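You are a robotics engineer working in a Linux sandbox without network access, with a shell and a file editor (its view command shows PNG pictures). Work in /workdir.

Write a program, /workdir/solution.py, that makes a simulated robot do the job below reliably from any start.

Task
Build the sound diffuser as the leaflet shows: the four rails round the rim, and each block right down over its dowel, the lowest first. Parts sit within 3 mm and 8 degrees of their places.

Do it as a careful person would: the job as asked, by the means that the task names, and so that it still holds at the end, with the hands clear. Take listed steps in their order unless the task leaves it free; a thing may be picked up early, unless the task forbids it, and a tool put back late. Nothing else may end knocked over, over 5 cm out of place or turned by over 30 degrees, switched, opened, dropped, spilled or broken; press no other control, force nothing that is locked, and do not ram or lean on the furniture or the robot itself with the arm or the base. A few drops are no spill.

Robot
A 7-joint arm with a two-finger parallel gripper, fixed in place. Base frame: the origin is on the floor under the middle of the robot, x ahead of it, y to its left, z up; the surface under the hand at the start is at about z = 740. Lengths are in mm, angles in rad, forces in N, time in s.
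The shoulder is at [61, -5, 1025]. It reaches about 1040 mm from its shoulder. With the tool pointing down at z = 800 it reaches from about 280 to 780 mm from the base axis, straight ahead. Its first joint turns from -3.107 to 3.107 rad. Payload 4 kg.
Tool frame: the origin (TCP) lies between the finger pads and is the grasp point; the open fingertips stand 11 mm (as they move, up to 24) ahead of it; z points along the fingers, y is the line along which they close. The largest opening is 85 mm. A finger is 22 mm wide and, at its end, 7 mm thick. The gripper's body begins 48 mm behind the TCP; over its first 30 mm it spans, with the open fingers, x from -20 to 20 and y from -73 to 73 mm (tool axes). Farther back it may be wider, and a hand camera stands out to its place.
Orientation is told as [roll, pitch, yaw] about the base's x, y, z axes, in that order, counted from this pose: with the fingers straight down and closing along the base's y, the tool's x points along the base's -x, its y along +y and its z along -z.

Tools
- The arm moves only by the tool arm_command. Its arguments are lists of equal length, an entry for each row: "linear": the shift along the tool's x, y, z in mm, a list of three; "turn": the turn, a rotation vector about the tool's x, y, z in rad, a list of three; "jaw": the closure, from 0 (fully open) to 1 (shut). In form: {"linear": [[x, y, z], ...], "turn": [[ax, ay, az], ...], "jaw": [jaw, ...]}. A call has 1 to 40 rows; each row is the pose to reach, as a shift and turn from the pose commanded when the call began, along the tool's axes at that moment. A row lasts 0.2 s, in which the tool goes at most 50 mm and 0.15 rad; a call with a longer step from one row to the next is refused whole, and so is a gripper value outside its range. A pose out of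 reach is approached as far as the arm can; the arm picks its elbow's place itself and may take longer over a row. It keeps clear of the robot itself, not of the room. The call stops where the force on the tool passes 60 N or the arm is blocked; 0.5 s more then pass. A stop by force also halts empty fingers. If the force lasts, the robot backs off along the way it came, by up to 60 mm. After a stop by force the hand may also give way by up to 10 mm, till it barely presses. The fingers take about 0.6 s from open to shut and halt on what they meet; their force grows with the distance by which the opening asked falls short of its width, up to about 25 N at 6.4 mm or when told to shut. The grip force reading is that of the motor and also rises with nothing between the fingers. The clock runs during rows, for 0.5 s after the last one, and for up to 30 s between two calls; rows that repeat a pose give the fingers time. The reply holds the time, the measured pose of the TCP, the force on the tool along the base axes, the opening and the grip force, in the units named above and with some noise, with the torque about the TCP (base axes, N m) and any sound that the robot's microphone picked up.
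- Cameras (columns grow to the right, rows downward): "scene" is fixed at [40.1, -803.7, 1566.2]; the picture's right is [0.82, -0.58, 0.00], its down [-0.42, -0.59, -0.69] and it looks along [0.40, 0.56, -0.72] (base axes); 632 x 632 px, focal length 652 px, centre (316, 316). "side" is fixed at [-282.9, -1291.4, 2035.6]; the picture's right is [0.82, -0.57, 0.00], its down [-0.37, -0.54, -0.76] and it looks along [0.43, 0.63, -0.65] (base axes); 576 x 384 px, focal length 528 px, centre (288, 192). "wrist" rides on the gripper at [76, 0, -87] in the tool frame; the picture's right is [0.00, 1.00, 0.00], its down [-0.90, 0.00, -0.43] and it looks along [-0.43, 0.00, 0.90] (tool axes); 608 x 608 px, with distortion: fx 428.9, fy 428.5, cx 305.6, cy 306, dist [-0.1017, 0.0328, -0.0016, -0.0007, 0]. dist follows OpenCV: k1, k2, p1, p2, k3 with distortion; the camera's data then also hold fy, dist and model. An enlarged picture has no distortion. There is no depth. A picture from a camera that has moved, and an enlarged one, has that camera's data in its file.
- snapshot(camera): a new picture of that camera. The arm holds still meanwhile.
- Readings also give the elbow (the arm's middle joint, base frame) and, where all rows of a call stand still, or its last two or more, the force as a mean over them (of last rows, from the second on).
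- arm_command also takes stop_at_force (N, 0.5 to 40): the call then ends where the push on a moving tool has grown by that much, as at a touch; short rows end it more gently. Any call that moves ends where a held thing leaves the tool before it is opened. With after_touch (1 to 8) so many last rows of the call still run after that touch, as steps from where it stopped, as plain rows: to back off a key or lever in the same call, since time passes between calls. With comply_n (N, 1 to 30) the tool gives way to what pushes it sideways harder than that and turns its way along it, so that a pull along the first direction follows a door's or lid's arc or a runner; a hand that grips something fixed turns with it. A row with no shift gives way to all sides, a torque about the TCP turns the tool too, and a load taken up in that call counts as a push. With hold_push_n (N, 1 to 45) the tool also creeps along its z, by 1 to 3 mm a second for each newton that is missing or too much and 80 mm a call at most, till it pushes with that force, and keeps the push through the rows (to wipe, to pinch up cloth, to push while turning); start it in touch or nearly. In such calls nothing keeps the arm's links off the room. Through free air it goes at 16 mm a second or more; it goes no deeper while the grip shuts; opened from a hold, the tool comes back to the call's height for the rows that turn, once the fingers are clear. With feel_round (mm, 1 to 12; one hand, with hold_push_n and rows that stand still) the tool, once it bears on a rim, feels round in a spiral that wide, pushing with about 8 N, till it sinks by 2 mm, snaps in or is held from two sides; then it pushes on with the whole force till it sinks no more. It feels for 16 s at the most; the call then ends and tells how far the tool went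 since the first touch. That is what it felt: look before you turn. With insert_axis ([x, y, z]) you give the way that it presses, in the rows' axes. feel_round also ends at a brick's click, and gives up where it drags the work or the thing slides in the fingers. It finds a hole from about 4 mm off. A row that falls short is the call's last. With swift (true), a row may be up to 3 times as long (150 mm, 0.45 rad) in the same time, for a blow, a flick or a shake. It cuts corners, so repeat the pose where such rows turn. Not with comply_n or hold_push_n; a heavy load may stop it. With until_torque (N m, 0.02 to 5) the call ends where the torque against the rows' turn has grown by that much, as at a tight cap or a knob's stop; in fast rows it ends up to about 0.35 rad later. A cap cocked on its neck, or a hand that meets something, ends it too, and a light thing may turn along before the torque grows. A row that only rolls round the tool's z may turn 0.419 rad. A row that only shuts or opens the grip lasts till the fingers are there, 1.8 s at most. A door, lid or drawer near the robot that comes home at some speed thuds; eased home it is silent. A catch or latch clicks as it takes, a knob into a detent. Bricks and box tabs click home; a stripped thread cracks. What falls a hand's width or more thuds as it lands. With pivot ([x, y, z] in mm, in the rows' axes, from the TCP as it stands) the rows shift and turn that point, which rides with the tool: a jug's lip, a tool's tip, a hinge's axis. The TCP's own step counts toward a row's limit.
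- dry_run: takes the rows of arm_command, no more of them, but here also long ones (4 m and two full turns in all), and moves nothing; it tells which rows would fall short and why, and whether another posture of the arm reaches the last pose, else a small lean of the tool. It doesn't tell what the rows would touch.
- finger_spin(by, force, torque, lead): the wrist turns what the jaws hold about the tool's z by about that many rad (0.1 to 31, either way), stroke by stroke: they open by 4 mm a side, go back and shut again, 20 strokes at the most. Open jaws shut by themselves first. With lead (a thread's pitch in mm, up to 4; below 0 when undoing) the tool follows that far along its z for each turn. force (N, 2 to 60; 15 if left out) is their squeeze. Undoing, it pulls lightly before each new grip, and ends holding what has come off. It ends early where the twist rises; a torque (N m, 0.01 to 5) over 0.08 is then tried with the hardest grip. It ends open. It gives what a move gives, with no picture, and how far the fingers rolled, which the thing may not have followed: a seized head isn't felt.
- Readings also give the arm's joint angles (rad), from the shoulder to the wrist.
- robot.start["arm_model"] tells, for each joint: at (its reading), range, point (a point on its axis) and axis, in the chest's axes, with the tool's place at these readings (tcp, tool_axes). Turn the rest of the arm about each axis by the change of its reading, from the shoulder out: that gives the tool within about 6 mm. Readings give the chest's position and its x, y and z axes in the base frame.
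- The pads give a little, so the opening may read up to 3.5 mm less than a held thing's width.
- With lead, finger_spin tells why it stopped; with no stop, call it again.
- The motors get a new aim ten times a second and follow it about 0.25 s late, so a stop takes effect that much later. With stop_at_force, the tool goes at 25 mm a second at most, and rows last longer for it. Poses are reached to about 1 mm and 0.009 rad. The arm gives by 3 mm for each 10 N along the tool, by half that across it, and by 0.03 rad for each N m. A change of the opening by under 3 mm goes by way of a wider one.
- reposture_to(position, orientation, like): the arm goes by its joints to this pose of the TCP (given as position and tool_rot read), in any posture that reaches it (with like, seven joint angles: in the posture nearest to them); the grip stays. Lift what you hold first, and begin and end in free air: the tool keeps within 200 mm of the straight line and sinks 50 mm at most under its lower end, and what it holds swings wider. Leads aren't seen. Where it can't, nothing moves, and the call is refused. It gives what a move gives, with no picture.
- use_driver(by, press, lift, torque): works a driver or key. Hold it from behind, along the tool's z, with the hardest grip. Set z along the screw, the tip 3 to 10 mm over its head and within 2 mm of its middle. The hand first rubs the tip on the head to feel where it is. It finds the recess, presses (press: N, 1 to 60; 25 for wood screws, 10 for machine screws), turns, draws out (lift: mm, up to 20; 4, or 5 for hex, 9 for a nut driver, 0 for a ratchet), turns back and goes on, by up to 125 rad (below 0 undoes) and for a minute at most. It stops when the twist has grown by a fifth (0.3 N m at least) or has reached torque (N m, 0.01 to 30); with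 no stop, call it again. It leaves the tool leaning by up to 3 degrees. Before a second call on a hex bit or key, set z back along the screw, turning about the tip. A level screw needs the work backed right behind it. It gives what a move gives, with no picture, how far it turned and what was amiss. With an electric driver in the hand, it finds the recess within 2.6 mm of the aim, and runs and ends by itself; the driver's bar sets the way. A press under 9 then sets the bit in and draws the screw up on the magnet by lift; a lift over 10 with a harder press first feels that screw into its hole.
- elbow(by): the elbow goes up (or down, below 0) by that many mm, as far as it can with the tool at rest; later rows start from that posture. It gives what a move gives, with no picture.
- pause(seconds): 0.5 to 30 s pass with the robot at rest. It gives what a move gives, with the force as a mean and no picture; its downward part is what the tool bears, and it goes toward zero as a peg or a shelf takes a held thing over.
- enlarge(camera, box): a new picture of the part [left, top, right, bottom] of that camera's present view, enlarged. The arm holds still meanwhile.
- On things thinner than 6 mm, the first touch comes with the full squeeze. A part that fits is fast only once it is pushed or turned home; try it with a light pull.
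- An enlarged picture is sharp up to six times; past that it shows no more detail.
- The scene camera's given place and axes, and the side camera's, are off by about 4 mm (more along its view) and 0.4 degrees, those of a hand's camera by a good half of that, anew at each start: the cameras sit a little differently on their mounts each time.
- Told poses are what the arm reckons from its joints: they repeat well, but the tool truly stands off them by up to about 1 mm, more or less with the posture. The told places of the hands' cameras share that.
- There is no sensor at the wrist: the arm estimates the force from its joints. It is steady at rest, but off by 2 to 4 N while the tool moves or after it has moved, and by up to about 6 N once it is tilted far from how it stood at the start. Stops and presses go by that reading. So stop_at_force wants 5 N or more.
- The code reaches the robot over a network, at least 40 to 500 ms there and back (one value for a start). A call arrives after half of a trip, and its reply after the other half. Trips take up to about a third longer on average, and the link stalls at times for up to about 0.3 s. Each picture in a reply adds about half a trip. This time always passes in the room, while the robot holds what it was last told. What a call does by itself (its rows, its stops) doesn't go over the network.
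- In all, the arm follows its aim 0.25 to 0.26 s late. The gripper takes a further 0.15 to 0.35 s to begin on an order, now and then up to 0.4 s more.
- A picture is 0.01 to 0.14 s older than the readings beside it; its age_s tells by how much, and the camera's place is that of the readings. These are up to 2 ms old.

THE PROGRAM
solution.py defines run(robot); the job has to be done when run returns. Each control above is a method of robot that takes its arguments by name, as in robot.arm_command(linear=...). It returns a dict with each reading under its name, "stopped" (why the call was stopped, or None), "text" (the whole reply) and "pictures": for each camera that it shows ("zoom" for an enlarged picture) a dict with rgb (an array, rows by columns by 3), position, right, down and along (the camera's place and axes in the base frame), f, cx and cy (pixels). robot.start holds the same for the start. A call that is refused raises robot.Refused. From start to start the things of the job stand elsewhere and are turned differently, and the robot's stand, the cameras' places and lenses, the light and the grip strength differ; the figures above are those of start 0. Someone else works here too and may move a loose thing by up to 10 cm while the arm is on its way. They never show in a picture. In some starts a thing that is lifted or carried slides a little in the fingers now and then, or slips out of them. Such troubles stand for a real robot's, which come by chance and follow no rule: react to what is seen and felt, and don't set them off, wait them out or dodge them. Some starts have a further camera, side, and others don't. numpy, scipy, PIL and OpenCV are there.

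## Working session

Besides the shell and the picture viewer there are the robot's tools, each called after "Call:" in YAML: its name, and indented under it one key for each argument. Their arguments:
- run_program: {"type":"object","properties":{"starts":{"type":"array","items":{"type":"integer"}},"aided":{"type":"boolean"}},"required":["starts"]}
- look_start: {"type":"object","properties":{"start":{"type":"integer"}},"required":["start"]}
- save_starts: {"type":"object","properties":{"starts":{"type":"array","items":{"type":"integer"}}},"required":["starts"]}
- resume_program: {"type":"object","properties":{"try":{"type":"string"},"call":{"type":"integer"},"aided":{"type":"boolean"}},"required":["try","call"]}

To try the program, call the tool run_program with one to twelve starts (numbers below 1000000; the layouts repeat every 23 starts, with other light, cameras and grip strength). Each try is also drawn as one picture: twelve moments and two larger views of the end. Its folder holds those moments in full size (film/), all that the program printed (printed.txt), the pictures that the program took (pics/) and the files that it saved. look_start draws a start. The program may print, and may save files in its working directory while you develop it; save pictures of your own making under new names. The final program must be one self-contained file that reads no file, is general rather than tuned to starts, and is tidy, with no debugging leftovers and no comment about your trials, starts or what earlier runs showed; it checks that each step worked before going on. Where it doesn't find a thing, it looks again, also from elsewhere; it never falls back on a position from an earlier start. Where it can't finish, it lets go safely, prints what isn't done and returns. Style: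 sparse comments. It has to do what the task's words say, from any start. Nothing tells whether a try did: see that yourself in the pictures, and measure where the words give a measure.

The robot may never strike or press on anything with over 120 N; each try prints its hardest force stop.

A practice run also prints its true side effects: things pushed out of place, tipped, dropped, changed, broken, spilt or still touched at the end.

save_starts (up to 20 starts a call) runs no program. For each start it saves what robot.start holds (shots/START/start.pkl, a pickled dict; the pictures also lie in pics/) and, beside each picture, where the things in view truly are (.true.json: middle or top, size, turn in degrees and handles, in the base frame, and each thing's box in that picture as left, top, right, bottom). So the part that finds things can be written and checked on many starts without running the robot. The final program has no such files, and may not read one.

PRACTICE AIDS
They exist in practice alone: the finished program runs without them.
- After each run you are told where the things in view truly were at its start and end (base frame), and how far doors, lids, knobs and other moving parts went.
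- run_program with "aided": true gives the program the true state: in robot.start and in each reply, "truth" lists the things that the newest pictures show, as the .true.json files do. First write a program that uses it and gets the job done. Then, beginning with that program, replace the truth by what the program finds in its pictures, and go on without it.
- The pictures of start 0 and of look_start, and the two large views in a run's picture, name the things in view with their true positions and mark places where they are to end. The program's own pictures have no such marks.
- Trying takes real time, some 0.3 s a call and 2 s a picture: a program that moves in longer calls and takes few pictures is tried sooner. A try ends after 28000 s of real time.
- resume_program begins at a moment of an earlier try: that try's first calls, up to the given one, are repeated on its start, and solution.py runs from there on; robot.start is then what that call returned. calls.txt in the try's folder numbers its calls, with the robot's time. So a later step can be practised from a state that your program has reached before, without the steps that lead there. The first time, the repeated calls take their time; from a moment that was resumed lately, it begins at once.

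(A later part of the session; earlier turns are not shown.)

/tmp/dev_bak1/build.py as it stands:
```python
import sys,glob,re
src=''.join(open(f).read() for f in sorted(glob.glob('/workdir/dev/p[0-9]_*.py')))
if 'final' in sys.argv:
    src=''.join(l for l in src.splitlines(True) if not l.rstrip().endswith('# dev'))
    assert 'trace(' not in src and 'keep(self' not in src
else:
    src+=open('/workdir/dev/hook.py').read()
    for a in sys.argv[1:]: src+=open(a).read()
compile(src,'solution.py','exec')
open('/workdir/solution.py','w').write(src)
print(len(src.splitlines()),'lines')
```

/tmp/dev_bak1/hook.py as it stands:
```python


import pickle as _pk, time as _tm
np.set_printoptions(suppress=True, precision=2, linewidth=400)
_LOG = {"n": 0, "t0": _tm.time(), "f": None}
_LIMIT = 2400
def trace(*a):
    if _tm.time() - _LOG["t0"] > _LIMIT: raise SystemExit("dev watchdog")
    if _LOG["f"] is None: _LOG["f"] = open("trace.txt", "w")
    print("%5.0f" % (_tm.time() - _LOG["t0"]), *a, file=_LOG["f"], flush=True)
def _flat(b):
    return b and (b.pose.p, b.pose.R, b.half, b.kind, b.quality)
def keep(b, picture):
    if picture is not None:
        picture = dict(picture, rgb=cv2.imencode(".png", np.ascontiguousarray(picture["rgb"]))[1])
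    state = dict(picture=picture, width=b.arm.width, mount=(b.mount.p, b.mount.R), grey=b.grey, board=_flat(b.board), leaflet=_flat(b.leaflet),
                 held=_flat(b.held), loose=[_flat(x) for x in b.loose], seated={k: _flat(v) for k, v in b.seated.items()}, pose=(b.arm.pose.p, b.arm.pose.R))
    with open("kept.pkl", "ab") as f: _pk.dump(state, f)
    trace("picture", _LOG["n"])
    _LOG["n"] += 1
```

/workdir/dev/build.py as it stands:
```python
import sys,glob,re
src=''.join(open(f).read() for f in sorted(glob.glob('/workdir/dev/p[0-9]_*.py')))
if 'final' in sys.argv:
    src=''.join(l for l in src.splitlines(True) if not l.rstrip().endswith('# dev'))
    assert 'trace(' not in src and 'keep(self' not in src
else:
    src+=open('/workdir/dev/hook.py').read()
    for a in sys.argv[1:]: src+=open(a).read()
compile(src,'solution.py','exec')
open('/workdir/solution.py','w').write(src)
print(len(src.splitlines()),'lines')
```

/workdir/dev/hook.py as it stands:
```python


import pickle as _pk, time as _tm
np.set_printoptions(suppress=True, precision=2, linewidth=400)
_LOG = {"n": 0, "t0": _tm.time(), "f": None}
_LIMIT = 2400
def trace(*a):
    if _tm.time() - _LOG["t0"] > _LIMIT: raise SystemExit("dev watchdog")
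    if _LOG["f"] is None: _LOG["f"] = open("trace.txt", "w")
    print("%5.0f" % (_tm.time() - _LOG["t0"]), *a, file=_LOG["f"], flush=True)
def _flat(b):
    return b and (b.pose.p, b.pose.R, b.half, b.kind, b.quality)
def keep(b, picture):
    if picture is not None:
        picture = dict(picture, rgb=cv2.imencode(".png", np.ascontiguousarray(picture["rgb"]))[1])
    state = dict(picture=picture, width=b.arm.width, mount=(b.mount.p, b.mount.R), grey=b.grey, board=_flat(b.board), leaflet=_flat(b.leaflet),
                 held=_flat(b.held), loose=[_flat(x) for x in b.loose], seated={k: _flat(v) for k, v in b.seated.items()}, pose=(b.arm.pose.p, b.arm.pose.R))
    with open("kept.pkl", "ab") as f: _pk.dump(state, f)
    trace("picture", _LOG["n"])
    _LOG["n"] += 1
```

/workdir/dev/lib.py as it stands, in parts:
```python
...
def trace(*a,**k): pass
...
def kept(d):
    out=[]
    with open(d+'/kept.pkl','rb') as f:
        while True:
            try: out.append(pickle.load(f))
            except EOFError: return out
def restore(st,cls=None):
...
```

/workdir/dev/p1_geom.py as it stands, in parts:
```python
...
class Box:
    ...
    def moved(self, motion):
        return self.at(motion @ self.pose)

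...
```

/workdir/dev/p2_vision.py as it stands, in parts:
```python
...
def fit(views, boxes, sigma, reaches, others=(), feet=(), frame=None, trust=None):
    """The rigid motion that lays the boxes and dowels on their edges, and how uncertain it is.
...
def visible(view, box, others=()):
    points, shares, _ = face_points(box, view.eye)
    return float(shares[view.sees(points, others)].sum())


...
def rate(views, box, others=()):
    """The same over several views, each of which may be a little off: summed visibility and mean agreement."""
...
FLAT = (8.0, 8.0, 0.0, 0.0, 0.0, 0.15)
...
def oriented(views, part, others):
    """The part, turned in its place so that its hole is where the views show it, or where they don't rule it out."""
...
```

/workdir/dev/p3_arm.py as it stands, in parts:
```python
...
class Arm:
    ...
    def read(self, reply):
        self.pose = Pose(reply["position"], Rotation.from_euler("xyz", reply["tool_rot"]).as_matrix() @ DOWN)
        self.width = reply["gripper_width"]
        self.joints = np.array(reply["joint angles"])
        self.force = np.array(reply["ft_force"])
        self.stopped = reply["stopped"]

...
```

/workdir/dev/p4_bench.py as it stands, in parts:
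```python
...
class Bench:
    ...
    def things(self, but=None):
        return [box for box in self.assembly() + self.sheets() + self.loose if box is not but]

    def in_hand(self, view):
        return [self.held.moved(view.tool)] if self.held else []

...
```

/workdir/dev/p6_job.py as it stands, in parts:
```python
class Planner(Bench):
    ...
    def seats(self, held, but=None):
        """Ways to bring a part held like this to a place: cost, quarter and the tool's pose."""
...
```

```bash
cd /workdir/dev; cat p2_vision.py | sed -n 340,680p; ls ../runs
```

```text
        agreeing &= ((edges.type == CREASE) | (beyond < level - 0.12)) & (level > -0.25)
    weight = np.where(edges.type == CREASE, 0.4, 1.0)
    return float(shares[seen].sum()), likeness(view, box, others) ** 2 * float(weight @ agreeing / (weight.sum() + 1))


def rate(views, box, others=()):
    """The same over several views, each of which may be a little off: summed visibility and mean agreement."""
    results = [(0.0, 0.0)]
    for view in views:
        if visible(view, box, others) > 0.2:
            slack = (1.2, 1.2, 0.0, 0.0, 0.0, 0.008)
            results.append(judge(view, box.moved(fit([view], [box], slack, (2.5,), others)[0]), others))
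    seen, agreement = np.array(results).T
    return float(seen.sum()), float((seen ** 2) @ agreement / max((seen ** 2).sum(), 1e-9))


# ---------------------------------------------------------------- finding things

FLAT = (8.0, 8.0, 0.0, 0.0, 0.0, 0.15)
TUMBLED = (5.0, 5.0, 5.0, 0.2, 0.2, 0.2)


def narrow_parts(image, pixels):
    """What is left of an image when everything wider than so many pixels is taken away."""
    small = cv2.resize(image, None, fx=0.25, fy=0.25, interpolation=cv2.INTER_AREA)
    disc = cv2.getStructuringElement(cv2.MORPH_ELLIPSE, (int(pixels / 8) * 2 + 1,) * 2)
    wide = cv2.dilate(cv2.morphologyEx(small, cv2.MORPH_OPEN, disc), np.ones((3, 3)))
    return image - cv2.resize(wide, image.shape[::-1])


def patches(view, kind, explained):
    """Pixels of each patch of the kind's colour that the explained boxes don't account for."""
    middle = view.on_level([view.centre * (1, 0.7)], TABLE + 30)[0]
    scale = view.scale(middle)
    mask = (view.colour(kind) > 0.5) & view.free & ~view.outline(explained, 2.5)
    if kind == "white":
        mask &= narrow_parts(view.light, 75 * scale) > 0.13
    elif kind == "rail":
        mask &= narrow_parts(view.colour(kind), 95 * scale) > 0.4
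    size = max(3, int((60 if kind == "board" else 11) * scale))
    mask = mask.astype(np.uint8)
    if kind == "board":
        mask = cv2.morphologyEx(mask, cv2.MORPH_CLOSE, np.ones((size // 3,) * 2))
    mask = cv2.morphologyEx(mask, cv2.MORPH_OPEN, cv2.getStructuringElement(cv2.MORPH_ELLIPSE, (size, size)))
    count, labels = cv2.connectedComponents(mask)
    found = []
    for label in range(1, count):
        pixels = np.argwhere(labels == label)[:, ::-1]
        spot = view.on_level([pixels.mean(0)], TABLE + 25)[0]
        area = len(pixels) / view.scale(spot) ** 2
        if 170 < radius(spot) < 1080 and area > 0.25 * SIZES[kind][0] * min(SIZES[kind][1:]):
            found.append((pixels[::max(1, len(pixels) // 400)], area))
    return found


def top_faces(view, kind, pixels, length, width, level, count):
    """The likeliest x, y and yaw of level rectangles of the kind's colour around a patch."""
    cell = 4.0 if kind == "board" else 1.6
    spots = view.on_level(pixels, level)[:, :2]
    middle, extent = cv2.minEnclosingCircle(spots.astype(np.float32))
    n = int(min(extent + 14 + 0.15 * length, 330) / cell)
    y, x = np.mgrid[-n:n + 1, -n:n + 1] * cell
    grid = view.project(np.dstack([x + middle[0], y + middle[1], np.full(x.shape, level)]))
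    valid = sample(view.free.astype(np.float32), grid) * view.inside(grid)
    smooth = cv2.GaussianBlur(view.rgb, (0, 0), max(0.5, 0.5 * cell * view.scale([*middle, level])))
    logs = np.log(sample(smooth, grid) + 15)
    layers = np.dstack([logs[..., 0], logs[..., 2], sample(view.colour(kind), grid) * valid, valid]).astype(np.float32)
    a, b = round(length / 2 / cell), round(width / 2 / cell)
    period = np.pi / 2 if length == width else np.pi
    steps = int(period / min(0.13, 2.2 * cell / length * 1.3))
    best = np.zeros(x.shape, np.float32)
    yaws = np.zeros(x.shape, np.float32)
    for yaw in np.arange(steps) * period / steps:
        spin = cv2.getRotationMatrix2D((n, n), np.degrees(yaw), 1)
        turned = cv2.warpAffine(layers, spin, x.shape)
        like, shown = (cv2.blur(turned[..., k], (2 * a - 3, 2 * b - 3), borderType=cv2.BORDER_CONSTANT) for k in (2, 3))
        fill = ramp(like / (shown + 1e-3), 0.7, 0.92) * ramp(shown, 0.5, 0.7)
        if fill.max() < 0.1:
            continue
        sure = cv2.erode(turned[..., 3], np.ones((3, 3)))[..., None] > 0.9
        sides, rough = [], 0
        for dx, dy, window, shift in ((1, 0, (1, 2 * b - 1), a), (0, 1, (2 * a - 1, 1), b)):
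            slope = cv2.Sobel(turned[..., :2], -1, dx, dy, ksize=1) * sure
            strength = norm(cv2.blur(slope, window))
            strength /= strength + 0.09
            sides += [np.roll(strength, s * shift, axis=dx) for s in (-1, 1)]
            rough = rough + cv2.blur(strength, (max(1, 2 * a - 7), max(1, 2 * b - 7)))
        score = fill * (np.mean(sides, axis=0) + 0.3 * np.min(sides, axis=0) - 0.35 * rough)
        score = cv2.warpAffine(score.astype(np.float32), spin, x.shape, flags=cv2.WARP_INVERSE_MAP | cv2.INTER_LINEAR)
        yaws[score > best] = yaw
        best = np.maximum(best, score)
    peaks = np.argwhere((best == ndimage.maximum_filter(best, 5)) & (best > 0.15))
    peaks = sorted(peaks, key=lambda k: -best[tuple(k)])[:count]
    return [(middle[0] + x[i, j], middle[1] + y[i, j], float(yaws[i, j])) for i, j in peaks]


def guesses(view, kind, explained, lying=False):
    """Boxes of a kind, resting on the table, for the patches that nothing explains yet."""
    size = np.array(SIZES[kind])
    rest = turn([0.0, np.pi / 2, 0.0]) if lying else np.eye(3)
    length, width, height = np.round(np.abs(rest) @ size, 6)
    boxes = []
    for pixels, area in patches(view, kind, explained):
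        count = min(8, 2 + int(area / (length * width)))
        for x, y, yaw in top_faces(view, kind, pixels, length, width, TABLE + height, count):
            box = Box(Pose((x, y, TABLE + height / 2), about_z(yaw) @ rest), kind=kind)
            box = box.moved(fit([view], [box], FLAT, (4.0, 2.0))[0])
            seen, agreement = judge(view, box, explained)
            box.quality = seen * agreement
            boxes.append(box)
    return [box for box in boxes if box.quality > 0.15 or kind == "board"]


def pick_out(views, boxes, known):
    """Those of the guessed boxes that the views bear out, none inside another."""
    distinct = []
    for box in sorted(boxes, key=lambda b: -b.quality):
        if not any(b.kind == box.kind and norm(b.p - box.p) < 4 for b in distinct) and clearance([box], known) > -3:
            seen, agreement = rate(views, box, known)
            box.quality = agreement * min(1.0, 0.5 + 0.5 * seen)
            distinct.append(box)
    chosen = []
    for box in sorted(distinct, key=lambda b: -b.quality):
        if box.quality > 0.12 and clearance([box], chosen) > -3:
            chosen.append(box)
    # Tall things hide low ones, so they are settled first.
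    kept = []
    for box in sorted(chosen, key=lambda b: -b.top):
        others = known + kept
        box = box.moved(fit(views, [box], FLAT, (3.0, 1.5), others)[0])
        seen, box.quality = rate(views, box, others)
        if box.quality > 0.55 and seen > 0.55 and clearance([box], others) > -3:
            kept.append(box)
    return kept


def hole_signs(view, part, others):
    """For each of the part's holes that the view should show: up to 1 if there is a dark spot, to -1 if not."""
    angles = np.arange(10) * np.pi / 5
    ring = np.c_[np.cos(angles), np.sin(angles)] @ part.pose.R[:, :2].T
    signs = []
    for hole in holes(part):
        pixels = -8 * (unit(view.eye - hole) @ part.pose.R[:, 2]) * view.scale(hole)
        if pixels > 3.5 and view.sees(hole + 8 * ring, others).all():
            inner, outer = (sample(view.light, view.project(hole + r * ring)) for r in (2.0, 8.0))
            darker = np.percentile(outer, 25) - np.percentile(inner, 20)
            trace("hole", part.kind, round(pixels, 1), round(darker, 2)) if darker > 0.1 else None  # dev
            signs.append(np.clip((darker - 0.22) / 0.12, -1, 1) * ramp(pixels, 2.0, 7.0))
    return signs


def oriented(views, part, others):
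    """The part, turned in its place so that its hole is where the views show it, or where they don't rule it out."""
    count = 4 if part.kind == "rail" else 2
    options = [part.at(part.pose @ Pose(R=turn([2 * np.pi * k / count, 0.0, 0.0]))) for k in range(count)]
    votes = [sum(sum(hole_signs(view, option, others)) for view in views) + 0.3 * (k == 0)
             for k, option in enumerate(options)]
    best = options[int(np.argmax(votes))]
    return best.pose.shifted((part.bottom - best.bottom) * UP)


def overlay(view, values, points):
    """A score for poses: the mean of a picture of values where a body's points fall."""
    values = np.pad(cv2.GaussianBlur(np.float32(values * view.free), (0, 0), 3)[1:-1, 1:-1], 1)
    return lambda p, R: sample(values, view.project(points @ R.transpose(0, 2, 1) + p[:, None])).mean(1)


def intrusion(boxes, points, weight):
    """A score for poses that counts against a body's points lying in the table or in the boxes."""
    def score(p, R):
        spots = points @ R.transpose(0, 2, 1) + p[:, None]
        depth = TABLE - spots[..., 2]
        for box in boxes:
            depth = np.maximum(depth, (box.half - np.abs(box.pose.into(spots))).min(-1))
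        return -weight * ramp(depth, -1.0, 6.0).mean(1)
    return score


def swarm(scores, places, turns, step):
    """The best of many poses, each improved by random steps; the best first."""
    random = np.random.default_rng(0)
    best = np.argsort(-sum(score(places, turns) for score in scores))[:30]
    p, R = places[best], turns[best]
    for size in 0.82 ** np.arange(14):
        change = size * random.normal(size=(len(p), 30, 6)) * step
        change[:, 0] = 0
        p = (p[:, None] + change[..., :3]).reshape(-1, 3)
        R = turn(change[..., 3:].reshape(-1, 3)) @ np.repeat(R, 30, axis=0)
        total = sum(score(p, R) for score in scores)
        best = total.reshape(-1, 30).argmax(1) + np.arange(0, len(p), 30)
        p, R, total = p[best], R[best], total[best]
    return [Pose(p[k], R[k]) for k in np.argsort(-total)]


def look_alikes(kind, boxes):
    return [box for box in boxes if box.kind in (kind, None) or {box.kind, kind} == {"orange", "brown"}]


def find_fallen(views, kind, known):
    """A part that lies at any height and in any attitude, if there is one that nothing known explains."""
    half = np.array(SIZES[kind]) / 2
    points = np.array(list(itertools.product(*(np.linspace(2 - h, h - 2, int(2.5 + h / 14)) for h in half))))
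    alike, boards = look_alikes(kind, known), [box for box in known if box.kind == "board"]
    scores, spots = [], []
    for view in views:
        like = view.colour("warm" if kind in ("orange", "brown") else kind)
        unlike = 1 - like
        if kind == "white":
            grey = ramp(np.hypot(view.red, view.yellow), 0.26, 0.16) * ramp(view.light, -0.55, -0.35)
            like, unlike = np.maximum(like, 0.7 * grey * view.outline(boards, -3.0)), unlike * (1 - 0.8 * grey)
        screened = view.outline([box for box in known if box not in boards], 1.0)
        scores.append(overlay(view, like * ~view.outline(alike, 1.5) - unlike * ~screened, points))
        spots += [view.on_level([pixels.mean(0)], TABLE + z)[0]
                  for pixels, _ in patches(view, kind, alike) for z in range(12, 140, 12)]
    if not spots:
        return None
    scores.append(intrusion(known, points, 1.5 * len(views)))
    random = np.random.default_rng(0)
    places = random.choice(spots, 4000) + random.normal(0, 0.25 * half.max(), (4000, 3)) * (1, 1, 0.3)
    poses = swarm(scores, places, Rotation.random(4000, random_state=0).as_matrix(), (7, 7, 7, 0.25, 0.25, 0.25))[:8]
    if kind == "white":
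        poses += [pose @ Pose(R=turn(np.pi / 2 * axis)) for pose in poses[:3] for axis in np.eye(3)[:2]]
    found = []
    for pose in poses:
        box = Box(pose, kind=kind)
        box = box.moved(fit(views, [box], TUMBLED, (5.0, 4.0, 2.5, 1.5), known)[0])
        seen, box.quality = rate(views, box, known)
        trace("fallen", kind, pose.p, box.p, box.pose.R[2], round(seen, 1), round(box.quality, 2), round(clearance([box], known), 1))  # dev
        if seen > 0.8 and box.quality > 0.62 and box.bottom > TABLE - 3 and clearance([box], known) > -3:
            found.append(box)
    return max(found, key=lambda box: box.quality, default=None)


def find_moved(views, assembly):
    """The motion by which the board and all on it have been pushed over the table, roughly."""
    board, parts = assembly[0], assembly[1:]
    grid = np.array([(x, y, board.half[2]) for x in np.linspace(-105, 105, 9) for y in np.linspace(-105, 105, 9)])
    rim = grid[np.abs(grid[:, :2]).max(1) == 105] * (1.06, 1.06, 1)
    bare = grid[~hidden(board.pose.out(grid), board.p + 1e4 * UP, parts)]
    scores = [overlay(view, weight * view.colour("board"), points)
              for view in views for weight, points in ((1.0, bare), (-0.7, rim))]
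    for kind in {part.kind for part in parts}:
        tops = [part.pose.out(Box.SIGNS[1::2] * part.half * (0.8, 0.7, 1)) for part in parts if part.kind == kind]
        scores += [overlay(view, 0.5 * view.colour(kind), board.pose.into(np.vstack(tops))) for view in views]
    change = np.random.default_rng(0).uniform(-1, 1, (4000, 6)) * (130, 130, 0, 0, 0, np.pi / 4)
    pose = swarm(scores, board.p + change[:, :3], turn(change[:, 3:]) @ board.pose.R, (10, 10, 0, 0, 0, 0.1))[0]
    return pose @ board.pose.inverse()


def find_leaflet(views, board):
    """The leaflet behind the board, by its white paper and its two rows of four pictures."""
    width, height = LEAFLET_SIZE
    marks = [(u + du, v + dv, -1.0) for u in (-150, -50, 50, 150) for v in (58, 188)
             for du, dv in ((0, 0), (20, 0), (-20, 0), (0, 18), (0, -18))]
    marks += [(u, v, 1.0) for u in range(-200, 201, 50) for v in (6, 143, height - 4)]
    marks += [(s * (width / 2 - 5), v, 1.0) for s in (-1, 1) for v in range(20, 290, 35)]
    marks += [(u, v, -0.5) for u in range(-200, 201, 50) for v in (-8, height + 8)]
    marks += [(s * (width / 2 + 8), v, -0.5) for s in (-1, 1) for v in range(20, 290, 35)]
    u, v, shade = np.array(marks).T
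    images = [cv2.GaussianBlur(view.light, (0, 0), 2.5 * view.scale(board.p)) for view in views]

    def score(poses):
        back = v * np.sin(LEAFLET_LEAN)
        c, s = np.cos(poses[:, 2:]), np.sin(poses[:, 2:])
        points = np.dstack([poses[:, :1] + c * back - s * u, poses[:, 1:2] + s * back + c * u,
                            TABLE + 2 + 0 * c + v * np.cos(LEAFLET_LEAN)])
        total, shown = 0.0, 0.0
        for view, image in zip(views, images):
            pixels = view.project(points)
            seen = view.inside(pixels) * sample(view.free.astype(np.float32), pixels)
            count = seen.sum(1, keepdims=True) + 1e-6
            a, b = (seen * (z - (seen * z).sum(1, keepdims=True) / count)
                    for z in (np.clip(sample(image, pixels), -0.6, 0.7), shade))
            share = (count[:, 0] / len(shade)) ** 2
            total = total + share * (a * b).sum(1) / (norm(a) * norm(b) + 0.3)
            shown = shown + share
        return total / (shown + 0.2)

    away = bearing(board.p)
    coarse = np.array([(*(board.p + about_z(yaw) @ (back, aside, 0))[:2], yaw)
                       for yaw in away + np.arange(-0.9, 0.91, 0.1)
                       for back in range(90, 460, 16) for aside in range(-220, 221, 20)])
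    steps = np.array(list(itertools.product((-1, 0, 1), repeat=3))) * (8.0, 8.0, 0.04)
    results = []
    for pose in coarse[np.argsort(-score(coarse))[:8]]:
        for size in (1, 1, 1, 0.5, 0.5, 0.25, 0.25):
            trial = pose + size * steps
            scores = score(trial)
            pose = trial[scores.argmax()]
        results.append((scores.max(), tuple(pose)))
    quality, pose = max(results)
    sheet = leaflet_box(*pose)
    sheet.quality = quality
    return sheet


def all_dowels(board):
    return np.vstack([dowel_feet(board, kind, quarter) for kind in STEPS for quarter in range(4)])


def find_board(views):
    """The bare board: of the dark squares, the one on which the most dowels show."""
    boards = [box for view in views for box in guesses(view, "board", [])]
    for board in boards:
        board.quality = max(Edges(view, [], all_dowels(board), [], 3.0).agreeing(3.0).sum() for view in views)
    return max(boards, key=lambda board: board.quality, default=None)


def calibrate(views, board, others, mount):
    """The wrist camera's true seat on its mount and the board's pose, from several views of the board."""
    sigma = (3.0,) * 3 + (0.008,) * 3 + (8.0, 8.0, 0.4, 0.003, 0.003, 0.05) + (0.4,) * (3 * len(views))
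    frame = Pose(board.p)
    x = np.r_[mount.p, turn_of(mount.R), np.zeros(len(sigma) - 6)]

    def cameras(y):
        return [(view.told @ nudge(y[:6])).shifted(y[12 + 3 * k:15 + 3 * k]) for k, view in enumerate(views)]

    def motion(y):
        return frame @ nudge(y[6:12]) @ frame.inverse()

    for reach in (7.0, 5.0, 3.0, 1.5, 1.0, 1.0):
        now = board.moved(motion(x))
        for view, camera in zip(views, cameras(x)):
            view.pose = camera
        found = [Edges(view, [now], all_dowels(now) if reach < 6 else (), others, reach) for view in views]
        undo = motion(x).inverse()

        def misfit(y):
            return np.concatenate([e.misfit(motion(y) @ undo, camera) for e, camera in zip(found, cameras(y))])

        x, _ = solve(misfit, np.concatenate([e.weight for e in found]), x, sigma, max(0.6, 0.5 * reach))
    agreement = np.concatenate([e.agreeing() for e in found])
    return nudge(x[:6]), board.moved(motion(x)), agreement.mean() if len(agreement) else 0.0
002_start1
004_start0
005_start0
006_start0
007_start11
007_start12
007_start15
007_start21
007_start36
007_start7
008_start12
008_start36
009_start16
009_start9
010_start9
011_start9
012_start16
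012_start9
013_start0
013_start39
014_start0
014_start9
```

```bash
cd /workdir; cat > dev/t24.py <<'E'
exec(open('/workdir/dev/lib.py').read())
for d in sys.argv[1:]:
    K=kept('/workdir/runs/'+d); n=f=0
    for i,st in enumerate(K):
        if st['picture'] is None or st['board'] is None: continue
        b,v=restore(st)
        for part in b.loose:
            others=b.things(but=part)+b.in_hand(v)
            if visible(v,part,others)>0.45:
                found=part.moved(fit([v],[part],FLAT,(4.,2.,1.),others)[0])
                if rate([v],found,others)[1]>0.5:
                    n+=1
                    pose=oriented([v],found,others)
                    if pose.R[:,2]@part.pose.R[:,2]<0.9: f+=1; print(d,i,part.kind,part.p,pose.R[2])
    print(d,n,f,flush=True)
E
(timeout 500 python3 dev/t24.py 012_start16 012_start9 > /tmp/a.txt 2>&1 &  timeout 500 python3 dev/t24.py 013_start0 013_start39 > /tmp/b.txt 2>&1; wait); cat /tmp/a.txt /tmp/b.txt | tail -40
```

```text
012_start16 256 0
012_start9 240 0
013_start0 178 0
013_start39 172 0
```

```bash
cd /workdir; sed -i 's/_LIMIT = 2400/_LIMIT = 3000/' dev/hook.py; python3 dev/build.py; python3 -m pyflakes solution.py 2>/dev/null | head; cp -r dev /tmp/dev_bak2
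```

```text
1986 lines
```

Call:
run_program:
  starts: [58,42]

```text
start 58: the program ran to its end; ended at 1306 s after 544 calls; force stops 0; side effects: none; picture: runs/015_start58/film.png
truly, at the start (base frame, mm): dowel board middle [567.0, -291.0, 755.0], turned -93.0 degrees; frame rail middle [544.0, -758.0, 751.0], turned -146.0 degrees; frame rail middle [601.0, -656.0, 751.0], turned -176.0 degrees; frame rail middle [551.0, 98.0, 751.0], turned 6.0 degrees; frame rail middle [681.0, 176.0, 751.0], turned 3.0 degrees; white block middle [452.0, -461.0, 752.0], turned -57.0 degrees; white block middle [389.0, -489.0, 752.0], turned -150.0 degrees; white block middle [404.0, -277.0, 752.0], turned -175.0 degrees; white block middle [421.0, -559.0, 752.0], turned -54.0 degrees; orange block middle [435.0, -124.0, 765.0], turned -102.0 degrees; orange block middle [540.0, -478.0, 765.0], turned -85.0 degrees; orange block middle [484.0, -46.0, 765.0], turned -65.0 degrees; orange block middle [401.0, -26.0, 765.0], turned 38.0 degrees; teal block middle [533.0, -536.0, 777.0], turned -100.0 degrees; teal block middle [566.0, -90.0, 777.0], turned -86.0 degrees; teal block middle [535.0, -593.0, 777.0], turned -109.0 degrees
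truly, at the end (base frame, mm): dowel board middle [567.0, -291.0, 755.0], turned -93.0 degrees; frame rail middle [562.0, -192.0, 771.0], turned 177.0 degrees; frame rail middle [469.0, -297.0, 771.0], turned -93.0 degrees; frame rail middle [666.0, -285.0, 771.0], turned -93.0 degrees; frame rail middle [572.0, -390.0, 771.0], turned -3.0 degrees; white block middle [569.0, -256.0, 772.0], turned 87.0 degrees; white block middle [565.0, -326.0, 772.0], turned 178.0 degrees; white block middle [602.0, -292.0, 772.0], turned -93.0 degrees; white block middle [532.0, -289.0, 772.0], turned 177.0 degrees; orange block middle [604.0, -258.0, 785.0], turned -3.0 degrees; orange block middle [534.0, -254.0, 785.0], turned -3.0 degrees; orange block middle [530.0, -324.0, 785.0], turned -94.0 degrees; orange block middle [600.0, -328.0, 785.0], turned -2.0 degrees; teal block middle [501.0, -217.0, 797.0], turned -3.0 degrees; teal block middle [641.0, -225.0, 797.0], turned 87.0 degrees; teal block middle [494.0, -358.0, 797.0], turned 177.0 degrees
All 20 parts are seated.

start 42: the program ran to its end; ended at 1108 s after 517 calls; force stops 0; side effects: none; picture: runs/015_start42/film.png
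truly, at the start (base frame, mm): dowel board middle [502.0, -242.0, 755.0], turned 86.0 degrees; frame rail middle [479.0, -730.0, 751.0], turned 66.0 degrees; frame rail middle [681.0, -619.0, 751.0], turned 6.0 degrees; frame rail middle [577.0, 176.0, 751.0], turned 15.0 degrees; frame rail middle [569.0, 303.0, 751.0], turned 153.0 degrees; white block middle [480.0, -408.0, 752.0], turned -114.0 degrees; white block middle [407.0, -407.0, 752.0], turned -56.0 degrees; white block middle [526.0, -84.0, 752.0], turned -72.0 degrees; white block middle [426.0, -480.0, 752.0], turned -78.0 degrees; orange block middle [447.0, -70.0, 765.0], turned -69.0 degrees; orange block middle [591.0, -401.0, 765.0], turned -87.0 degrees; orange block middle [566.0, 0.0, 765.0], turned -57.0 degrees; orange block middle [407.0, -5.0, 765.0], turned 138.0 degrees; teal block middle [603.0, -478.0, 777.0], turned -100.0 degrees; teal block middle [606.0, -65.0, 777.0], turned -93.0 degrees; teal block middle [618.0, -535.0, 777.0], turned -80.0 degrees
truly, at the end (base frame, mm): dowel board middle [502.0, -242.0, 755.0], turned 86.0 degrees; frame rail middle [404.0, -246.0, 771.0], turned 86.0 degrees; frame rail middle [498.0, -143.0, 771.0], turned -4.0 degrees; frame rail middle [506.0, -340.0, 771.0], turned -4.0 degrees; frame rail middle [600.0, -238.0, 771.0], turned 87.0 degrees; white block middle [467.0, -239.0, 772.0], turned 177.0 degrees; white block middle [537.0, -244.0, 772.0], turned -3.0 degrees; white block middle [504.0, -207.0, 772.0], turned -4.0 degrees; white block middle [500.0, -277.0, 772.0], turned -94.0 degrees; orange block middle [539.0, -209.0, 785.0], turned 86.0 degrees; orange block middle [469.0, -205.0, 785.0], turned -4.0 degrees;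 orange block middle [465.0, -274.0, 785.0], turned -94.0 degrees; orange block middle [535.0, -279.0, 785.0], turned 177.0 degrees; teal block middle [437.0, -168.0, 797.0], turned -3.0 degrees; teal block middle [576.0, -176.0, 797.0], turned 86.0 degrees; teal block middle [567.0, -316.0, 797.0], turned 86.0 degrees
All 20 parts are seated.
```

View /workdir/runs/015_start58/film.png

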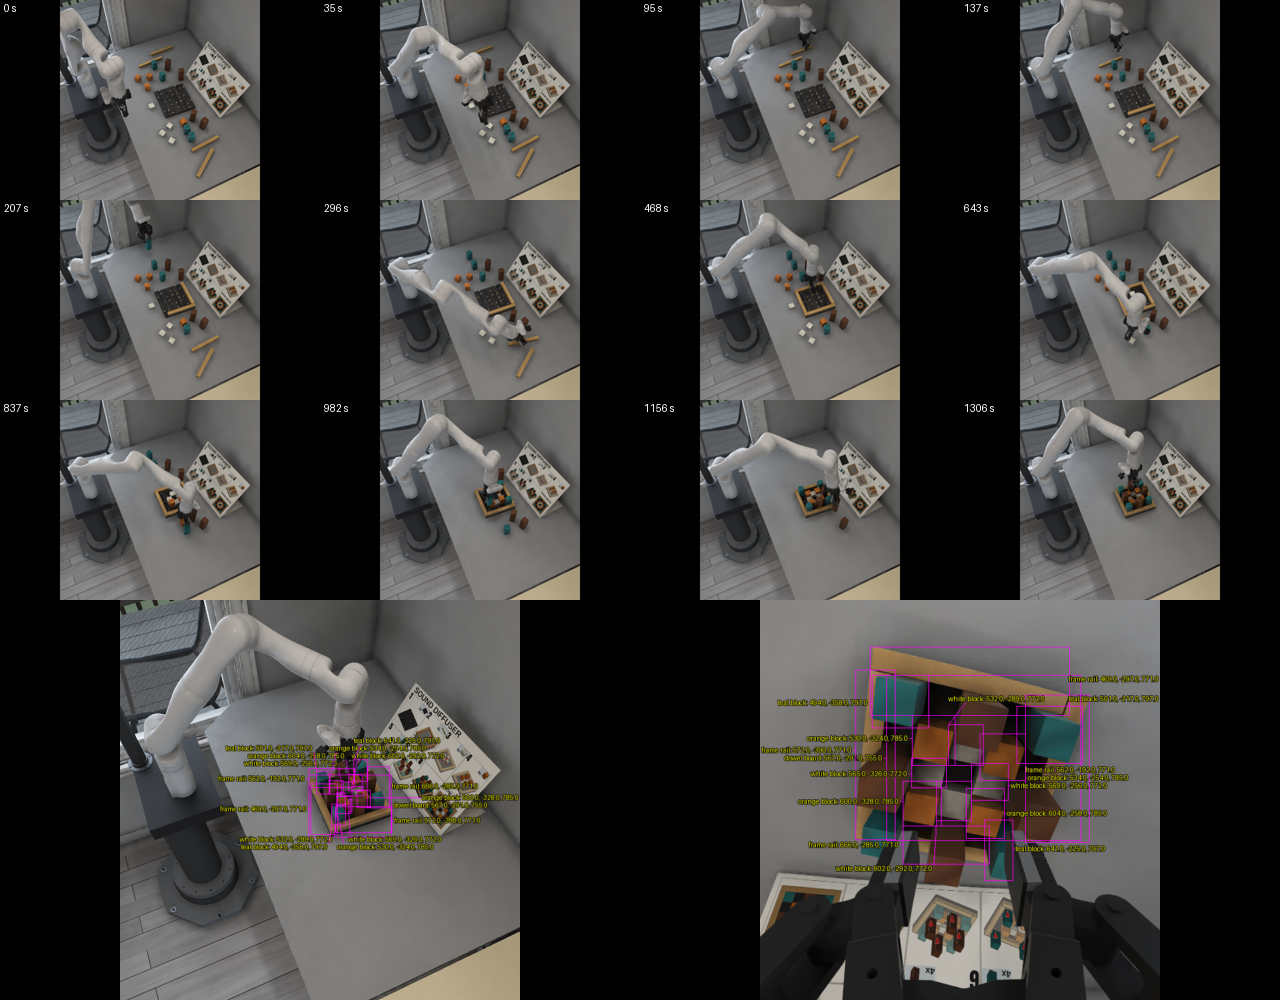

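```bash
cd /workdir; for s in 58 42; do echo == $s; grep -v "  move\|picture\| board \| part \| held " runs/015_start$s/trace.txt | cut -c1-190 | grep -v "  seat \|  take \|reached" | head -70; done
```

```text
== 58
    2   home [-1.24  0.2   0.01  1.45 -0.    1.48 -1.87]
   22   elbow [ 0.47  0.34  0.05  1.25 -0.02  1.55 -2.61]
   42 leaflet [ 842.27 -314.89  870.1 ] 0.6642680262314358
   54 stock: gone [] come [('brown', array([ 612., -474.,  790.]), 0.81, array([0., 0., 1.])), ('brown', array([ 694., -137.,  790.]), 0.78, array([0., 0., 1.])), ('brown', array([ 646., -54
   61   elbow [-0.87  0.64  0.49  0.8  -0.35  1.46 -2.46]
   84   elbow [-0.63  0.78 -0.12  1.15  0.09  1.23  1.64]
  120 seat rail 1 [665.39  -0.63 790.66   3.72   0.    -0.01]
  155 seated rail [-0.32  0.04 -0.  ] -1 0.87 0.97
  179 seat rail 2 [693.04  -0.52 790.85   2.04   0.    -0.  ]
  225 seated rail [-0.07  0.09 -0.  ] 1 0.71 0.97
  252 set down [560.08 142.53 777.5 ] [0. 0. 1.] [520.05   0.29 820.58   1.56  -0.5    0.01]
  256   elbow [-0.58  1.13  0.61  0.49 -0.11  1.35 -1.1 ]
  283 pull [ 600.99 -657.33  751.  ] [ 603.12 -631.93  751.  ] [841.53  -0.97 772.78   3.16   0.01  -0.42] [801.42  -0.95 772.58   3.17   0.01  -0.3 ]
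  289   elbow [ 0.7   0.75  0.24  1.45  0.36  1.11 -2.  ]
  312   elbow [-0.96  0.91 -0.43  0.81  0.4   1.18  2.23]
  327 stock: gone [('rail', array([ 603., -632.,  751.]), 0.24)] come [('rail', array([ 602., -639.,  751.]), 0.89, array([0., 0., 1.]))]
  330   elbow [-0.76  0.89  0.45  0.83 -0.41  1.18 -2.2 ]
  347 seat rail 0 [510.62  -0.64 791.86   5.31   0.52   0.35]
  375 seated rail [ 0.1  -0.04  0.  ] -2 0.73 0.96
  377 pull [ 544.2  -760.24  751.  ] [ 492.15 -725.99  751.  ] [929.89  -0.93 771.37   3.14   0.    -0.75] [818.97  -0.95 772.71   3.11  -0.01  -0.35]
  382   elbow [-1.02  0.99 -0.33  1.05 -0.17  1.56  2.34]
  410   elbow [-0.98  0.92  0.34  0.75 -0.33  1.2  -2.25]
  420 stock: gone [('rail', array([ 492., -726.,  751.]), 0.14)] come [('rail', array([ 501., -728.,  751.]), 0.88, array([0., 0., 1.]))]
  422   elbow [-1.1   0.94 -0.39  0.74  0.36  1.21  2.27]
  439 set down [715.44  77.42 751.  ] [0. 0. 1.] [660.87   0.17 772.47   1.52  -0.62   0.03]
  465   elbow [ 0.5   1.16  0.27  0.62  0.35  1.54 -1.86]
  483 seat rail 3 [562.1   -0.35 790.22   3.45  -0.    -0.01]
  487   elbow [ 0.09  1.   -0.19  0.76  0.16  1.38  1.46]
  516 seated rail [-0.04  0.03  0.  ] -1 0.86 0.97
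  527 stock: gone [('white', array([ 405., -278.,  752.]), 0.04)] come []
  542   elbow [-0.59  0.46  0.28  1.49 -0.13  1.22 -0.72]
  548 stock: gone [('white', array([ 405., -278.,  752.]), 0.02)] come [('white', array([ 388., -333.,  752.]), 0.95, array([0., 0., 1.]))]
  550   elbow [-0.28  0.31  0.65  1.76 -0.2   1.13 -2.13]
  567 seat white 3 [617.04  -0.5  789.72   3.59   0.    -0.  ]
  598 seated white [ 0.1   0.15 -0.  ] 4 1.0 0.93
  615 seat white 2 [602.41  -0.57 789.48   2.1    0.    -0.  ]
  645 seated white [ 0.16  0.06 -0.  ] 2 1.0 0.92
  663 seat white 0 [570.36  -0.47 792.07   5.13   0.    -0.  ]
  696 seated white [-0.34 -0.23 -0.  ] -2 1.0 0.95
  701   elbow [-0.53  0.77 -0.11  1.28  0.09  1.09  1.93]
  715 seat white 1 [554.26  -0.55 792.36   0.5    0.    -0.  ]
  745 seated white [-0.26 -0.1  -0.  ] 1 1.0 0.97
  751   elbow [-0.39  0.73  0.29  1.37 -0.23  1.07 -2.47]
  763 seat orange 2 [632.53  -0.55 815.     2.07  -0.    -0.  ]
  784 seated orange [-0.23  0.28 -0.  ] -1 1.0 0.88
  798 seat orange 3 [602.64  -0.44 814.39   5.11   0.    -0.  ]
  801   elbow [-0.55  0.39 -0.3   1.88  0.14  0.89 -0.04]
  826 seated orange [ 0.16 -0.01 -0.  ] -1 1.0 0.92
  830   elbow [-0.49  0.83 -0.1   1.15  0.09  1.15  1.91]
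  848 seat orange 1 [572.43  -0.6  814.53   2.13  -0.    -0.  ]
  853   elbow [ 0.21  0.45  0.46  1.79 -0.24  0.95 -0.79]
  890 seated orange [0.06 0.17 0.  ] -4 1.0 0.93
  894   elbow [-0.39  0.79  0.42  1.29 -0.33  1.13 -0.79]
  913 seat orange 0 [538.65  -0.49 819.75   5.16   0.    -0.  ]
  944 seated orange [ 0.07 -0.19 -0.  ] 6 1.0 0.9
  963 seat teal 2 [680.41  -0.57 836.14   2.09  -0.    -0.  ]
  967   elbow [ 0.27  0.56  0.33  1.51 -0.2   1.11 -1.37]
  994 seated teal [-1.06  0.25 -0.01] -16 0.85 0.71
 1006 seat teal 3 [623.04  -0.37 835.56   5.04   0.01   0.  ]
 1034 seated teal [ 0.17 -0.93 -0.01] 0 0.85 0.81
 1048 seat teal 1 [563.07  -0.69 835.68   2.21  -0.01  -0.01]
 1075 seated teal [-0.12 -0.7  -0.  ] -1 0.85 0.84
 1088 seat teal 0 [493.15  -0.46 835.42   5.13   0.12   0.05]
 1117 seated teal [-0.13 -0.11 -0.  ] -1 0.87 0.95
 1132 seat brown 3 [648.41  -0.47 861.07   3.56  -0.    -0.  ]
 1162 seated brown [-0.83 -0.09 -0.  ] 2 0.87 0.72
 1176 seat brown 2 [621.    -0.62 860.17   2.15  -0.     0.  ]
 1179   elbow [-0.11  0.93  0.36  0.65 -0.29  1.6  -1.48]
 1209 seated brown [-0.84 -0.04 -0.  ] 1 0.87 0.71
 1222 seat brown 0 [558.74  -0.42 860.03   5.08   0.24   0.09]
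== 42
    3   home [ 0.28  0.21 -0.03  1.45  0.01  1.49  2.5 ]
   22   elbow [-0.87  0.36  0.55  1.27 -0.19  1.56  2.8 ]
   26   elbow [-0.8   0.65  0.45  0.78 -0.3   1.46  2.76]
   44 leaflet [ 861.03 -344.56  870.1 ] 0.714994377546325
   58 stock: gone [] come [('brown', array([ 676., -335.,  790.]), 0.9, array([0., 0., 1.])), ('brown', array([713., -52., 790.]), 0.87, array([0., 0., 1.])), ('brown', array([ 666., -415., 
   75   elbow [-0.26  0.53  0.44  1.38 -0.23  1.29  1.87]
   81   elbow [-0.36  0.55  0.26  1.6  -0.16  1.01  0.73]
   86   elbow [-0.28  0.5   0.34  1.41 -0.17  1.26 -0.41]
   91   elbow [-0.17  0.61  0.46  1.51 -0.29  1.08 -1.45]
  113   elbow [-0.32  0.53  0.29  1.35 -0.15  1.28 -2.52]
  138 seat rail 2 [582.31  -0.37 790.36   5.02  -0.    -0.  ]
  143   elbow [ 0.43  0.8  -0.27  1.22  0.21  1.16  1.95]
  172 seated rail [-0.   -0.06  0.  ] 2 0.8 0.81
  189 seat rail 1 [581.49  -0.63 792.51   3.71  -0.    -0.  ]
  223 seated rail [-0.16 -0.08 -0.  ] -2 0.8 0.7
  242 seat rail 0 [382.83  -0.42 792.7    1.93  -0.58  -0.22]
  248   elbow [-0.61  1.31  0.96  0.36 -0.37  1.33 -1.13]
  276 seated rail [0.19 0.01 0.  ] -1 0.93 0.93
  286   elbow [ 0.34  0.49  0.37  2.12  0.7   0.73 -2.21]
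  299 set down [526.15 230.44 777.5 ] [0. 0. 1.] [523.77   0.47 814.32   0.78  -0.27   0.27]
  322 pull [ 680.32 -619.09  751.  ] [ 681.78 -593.64  751.  ] [860.62  -0.87 772.71   3.17   0.01  -0.5 ] [821.31  -0.84 772.75   3.18   0.01  -0.37]
  345   elbow [-0.81  0.78 -0.21  1.14  0.25  0.79  2.25]
  355   elbow [-0.76  0.77  0.14  1.16 -0.17  0.77 -2.27]
  371 set down [590.36 163.54 751.  ] [0. 0. 1.] [548.74   0.29 772.47   3.94   0.44  -0.43]
  375   elbow [-0.95  1.27 -0.2   0.34 -0.25  1.09  0.83]
  398   elbow [-0.26  0.64 -0.36  1.83 -0.74  0.5   1.69]
  413 seat rail 3 [485.23  -0.3  789.88   3.38  -0.    -0.  ]
  441 seated rail [ 0.   -0.01 -0.  ] 0 0.8 0.92
  443   elbow [-0.09  0.6   0.33  1.63 -0.22  0.95  0.43]
  459 seat white 3 [535.34  -0.47 789.14   3.55  -0.    -0.  ]
  463   elbow [-0.61  0.7   0.45  1.44 -0.32  1.07  0.14]
  491 seated white [ 0.12 -0.12 -0.  ] -1 1.0 0.89
  506 seat white 1 [472.22  -0.53 789.1    2.04   0.    -0.  ]
  538 seated white [-0.14 -0.42 -0.  ] 1 1.0 0.9
  541   elbow [-0.21  0.59  0.49  1.69 -0.33  0.94 -0.81]
  551 stock: gone [('white', array([ 426., -480.,  752.]), 0.0)] come [('white', array([ 505., -468.,  752.]), 0.98, array([0., 0., 1.]))]
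  559   elbow [-0.76  0.67  0.45  1.16 -0.27  1.38 -2.19]
  578 stock: gone [('white', array([ 426., -480.,  752.]), 0.01)] come [('white', array([ 505., -468.,  752.]), 0.92, array([0., 0., 1.]))]
  582   elbow [-0.92  0.66 -0.13  1.14  0.08  1.35  2.34]
  599 seat white 2 [519.65  -0.56 789.08   2.07   0.    -0.  ]
  602   elbow [-0.66  0.96  0.41  0.89 -0.34  1.34 -0.48]
  629 seated white [ 0.13 -0.15  0.  ] -1 1.0 0.89
  631   elbow [-0.39  0.67  0.28  1.5  -0.2   1.   -0.9 ]
  650 seat white 0 [490.06  -0.44 792.4    5.09   0.    -0.  ]
  680 seated white [-0.13 -0.12 -0.  ] 5 1.0 0.92
  686   elbow [-0.49  0.6  -0.08  1.61  0.06  0.93  1.9 ]
  701 seat orange 2 [550.52  -0.53 813.81   3.61  -0.    -0.  ]
  703   elbow [ 0.39  0.29  0.51  2.05 -0.19  0.85 -0.5 ]
  724 seated orange [-0.17  0.07 -0.  ] -3 1.0 0.77
  739 seat orange 3 [522.44  -0.41 814.37   5.06   0.    -0.  ]
  742   elbow [ 0.22  0.39  0.54  1.91 -0.26  0.91 -0.75]
  763 seated orange [ 0.06 -0.4  -0.  ] 0 1.0 0.92
  777 seat orange 1 [489.33  -0.6  813.9    2.1    0.    -0.  ]
  779   elbow [ 0.21  0.6   0.35  1.51 -0.22  1.07 -0.81]
  799 seated orange [-0.1  -0.31 -0.  ] 0 1.0 0.85
  802   elbow [-0.37  0.61  0.35  1.62 -0.24  0.96 -0.83]
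  816 seat orange 0 [458.12  -0.47 822.31   5.12   0.11   0.05]
  845 seated orange [-0.09 -0.1   0.  ] 2 1.0 0.83
  849   elbow [-0.81  0.61 -0.41  1.66  0.15  0.96  1.87]
  866 seat teal 2 [597.86  -0.56 834.7    2.07   0.     0.  ]
  908 seated teal [-0.39  0.24 -0.  ] -4 0.86 0.69
  924 seat teal 3 [545.54  -0.33 835.39   4.98   0.01   0.  ]
  958 seated teal [ 0.25 -0.2  -0.  ] 7 0.86 0.85
  974 seat teal 1 [479.17  -0.7  835.18   2.2   -0.    -0.  ]
 1002 seated teal [-0.08 -1.25 -0.01] -4 0.86 0.74
 1014 seat teal 0 [412.69  -0.42 835.44   5.07   0.12   0.04]
 1040 seated teal [-0.46 -0.06 -0.  ] 2 0.88 0.89
 1054 seat brown 3 [568.03  -0.45 859.78   3.53  -0.    -0.  ]
 1081 seated brown [-0.07 -0.09 -0.  ] 14 0.87 0.83
 1093 seat brown 2 [536.79  -0.62 859.94   2.13  -0.     0.  ]
```

```bash
cd /workdir; cat > dev/summ.py <<'E'
import sys,re,glob,numpy as np
for d in sys.argv[1:]:
    L=open(d+'/trace.txt').read().splitlines()
    out=[]; seats=[]; tries=0; boards=[]; helds=[]; parts=[]
    for l in L:
        w=l.split()
        if w[1]=='reached': tries+=1; last=l
        if w[1]=='seated':
            seats.append(f"{w[2][0]}{tries if tries>1 else ''}:{w[-1]}"); tries=0
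        if w[1]=='board': boards.append(float(w[2]))
        if w[1]=='part': parts.append(float(w[2]))
        if w[1]=='held':
            helds.append(float(w[4])); sh=np.array(re.findall(r'\[(.*?)\]',l)[0].split(),float)
            if np.abs(sh).max()>2.5 or float(w[4])<0.5: out.append(l[:150])
        if w[1] in('TROUBLE','Stopped','pull','fallen') and (w[1]!='fallen' or w[2]=='found') or w[1]=='set' : out.append(l[:110])
        if w[1]=='stock:' and 'gone []' not in l: out.append(l.replace('array','')[:200])
    rev=[l.split()[-1] for l in L if l.split()[1]=='review'][-20:]
    print('==',d,L[-1].split()[0],'s; board min %.2f held min %.2f part min'%(min(boards or [0]),min(helds or [0])),sorted(parts)[:3],'review min',sorted(rev)[:3])
    print(' '.join(seats)); print('\n'.join(out))
E
python3 dev/summ.py runs/015_start58 runs/015_start42; grep -h "reached" runs/015_start58/trace.txt | cut -c1-120 | head -30
```

```text
== runs/015_start58 1356 s; board min 0.77 held min 0.52 part min [0.04, 0.6, 0.63] review min ['0.82', '0.84', '0.84']
r:0.97 r:0.97 r:0.96 r:0.97 w:0.93 w:0.92 w:0.95 w:0.97 o:0.88 o:0.92 o:0.93 o:0.9 t:0.71 t:0.81 t:0.84 t:0.95 b:0.72 b:0.71 b:0.82 b:0.85
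  131 held rail 0.61 0.74 shift [12.03  0.15  0.64] [-0.12 14.54 -3.13]
  142 held rail 0.77 0.95 shift [-10.98  -0.17  -0.81] [  0.9  -16.25   3.14]
  204 held rail 0.77 0.91 shift [ 0.05  0.33 -3.46] [ -1.28 -48.19  -3.72]
  252 set down [560.08 142.53 777.5 ] [0. 0. 1.] [520.05   0.29 820.58   1.56  -0.5    0.01]
  283 pull [ 600.99 -657.33  751.  ] [ 603.12 -631.93  751.  ] [841.53  -0.97 772.78   3.16   0.01  -0.42] [80
  327 stock: gone [('rail', ([ 603., -632.,  751.]), 0.24)] come [('rail', ([ 602., -639.,  751.]), 0.89, ([0., 0., 1.]))]
  377 pull [ 544.2  -760.24  751.  ] [ 492.15 -725.99  751.  ] [929.89  -0.93 771.37   3.14   0.    -0.75] [81
  420 stock: gone [('rail', ([ 492., -726.,  751.]), 0.14)] come [('rail', ([ 501., -728.,  751.]), 0.88, ([0., 0., 1.]))]
  439 set down [715.44  77.42 751.  ] [0. 0. 1.] [660.87   0.17 772.47   1.52  -0.62   0.03]
  527 stock: gone [('white', ([ 405., -278.,  752.]), 0.04)] come []
  548 stock: gone [('white', ([ 405., -278.,  752.]), 0.02)] come [('white', ([ 388., -333.,  752.]), 0.95, ([0., 0., 1.]))]
 1270 set down [560.   142.84 790.  ] [0. 0. 1.] [524.88   0.27 838.58   5.51   0.35   0.36]
== runs/015_start42 1227 s; board min 0.73 held min 0.50 part min [0.0, 0.64, 0.7] review min ['0.8', '0.82', '0.83']
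r:0.81 r:0.7 r:0.93 r:0.92 w:0.89 w:0.9 w:0.89 w:0.92 o:0.77 o:0.92 o:0.85 o:0.83 t:0.69 t:0.85 t:0.74 t:0.89 b:0.83 b:0.74 b:0.82 b:0.82
  299 set down [526.15 230.44 777.5 ] [0. 0. 1.] [523.77   0.47 814.32   0.78  -0.27   0.27]
  322 pull [ 680.32 -619.09  751.  ] [ 681.78 -593.64  751.  ] [860.62  -0.87 772.71   3.17   0.01  -0.5 ] [82
  371 set down [590.36 163.54 751.  ] [0. 0. 1.] [548.74   0.29 772.47   3.94   0.44  -0.43]
  551 stock: gone [('white', ([ 426., -480.,  752.]), 0.0)] come [('white', ([ 505., -468.,  752.]), 0.98, ([0., 0., 1.]))]
  578 stock: gone [('white', ([ 426., -480.,  752.]), 0.01)] come [('white', ([ 505., -468.,  752.]), 0.92, ([0., 0., 1.]))]
  149 reached rail (0, 0, 0) [ 0.42 -0.32  0.12] by tool [ 0.41 -0.41  0.4 ]
  217 reached rail (0, 0, 0) [ 0.28 -0.35  0.08] by tool [ 0.01 -0.32  0.54]
  368 reached rail (0, 0, 0) [ 0.16  0.53 -0.61] by tool [-0.02  0.61 -0.68]
  511 reached rail (0, 0, 0) [ 0.16  0.09 -0.26] by tool [-0.16 -0.14  0.1 ]
  591 reached white (0, 0, 0) [0.42 0.07 0.29] by tool [0.31 0.25 0.16]
  639 reached white (0, 0, 0) [ 0.23 -0.45  0.31] by tool [ 0.2  -0.68  0.31]
  690 reached white (0, 0, 0) [ 0.26 -0.28  0.22] by tool [-0.15 -0.27  0.45]
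  739 reached white (0, 0, 0) [ 0.22 -0.03  0.17] by tool [ 0.3  -0.21  0.15]
  779 reached orange (0, 0, 0) [0.35 0.19 0.14] by tool [ 0.45 -0.18  0.1 ]
  820 reached orange (0, 0, 0) [ 0.14  0.   -0.01] by tool [ 0.24 -0.26  0.08]
  880 reached orange (0, 0, 0) [-0.1  -0.2   0.02] by tool [-0.27 -0.53  0.19]
  937 reached orange (0, 0, 0) [ 0.19  0.02 -0.14] by tool [ 0.29 -0.32 -0.35]
  987 reached teal (0, 0, 0) [ 0.48 -0.24  1.06] by tool [ 0.42 -0.11  1.24]
 1028 reached teal (0, 0, 0) [0.45 0.28 1.01] by tool [0.17 0.15 1.07]
 1068 reached teal (0, 0, 0) [ 0.28 -0.42  0.5 ] by tool [ 0.06 -0.8   0.46]
 1110 reached teal (0, 0, 0) [0.28 0.27 0.17] by tool [ 0.09 -0.02  0.1 ]
 1154 reached brown (0, 0, 0) [-0.21 -0.49 -0.01] by tool [-0.5  -0.6   0.04]
 1202 reached brown (0, 0, 0) [0.14 0.15 0.38] by tool [-0.22  0.17  0.66]
 1248 reached brown (0, 0, 0) [0.19 0.12 0.16] by tool [ 0.09 -0.26  0.22]
 1331 reached brown (0, 0, 0) [ 0.22 -0.26 -0.34] by tool [ 0.01 -0.59 -0.59]
```

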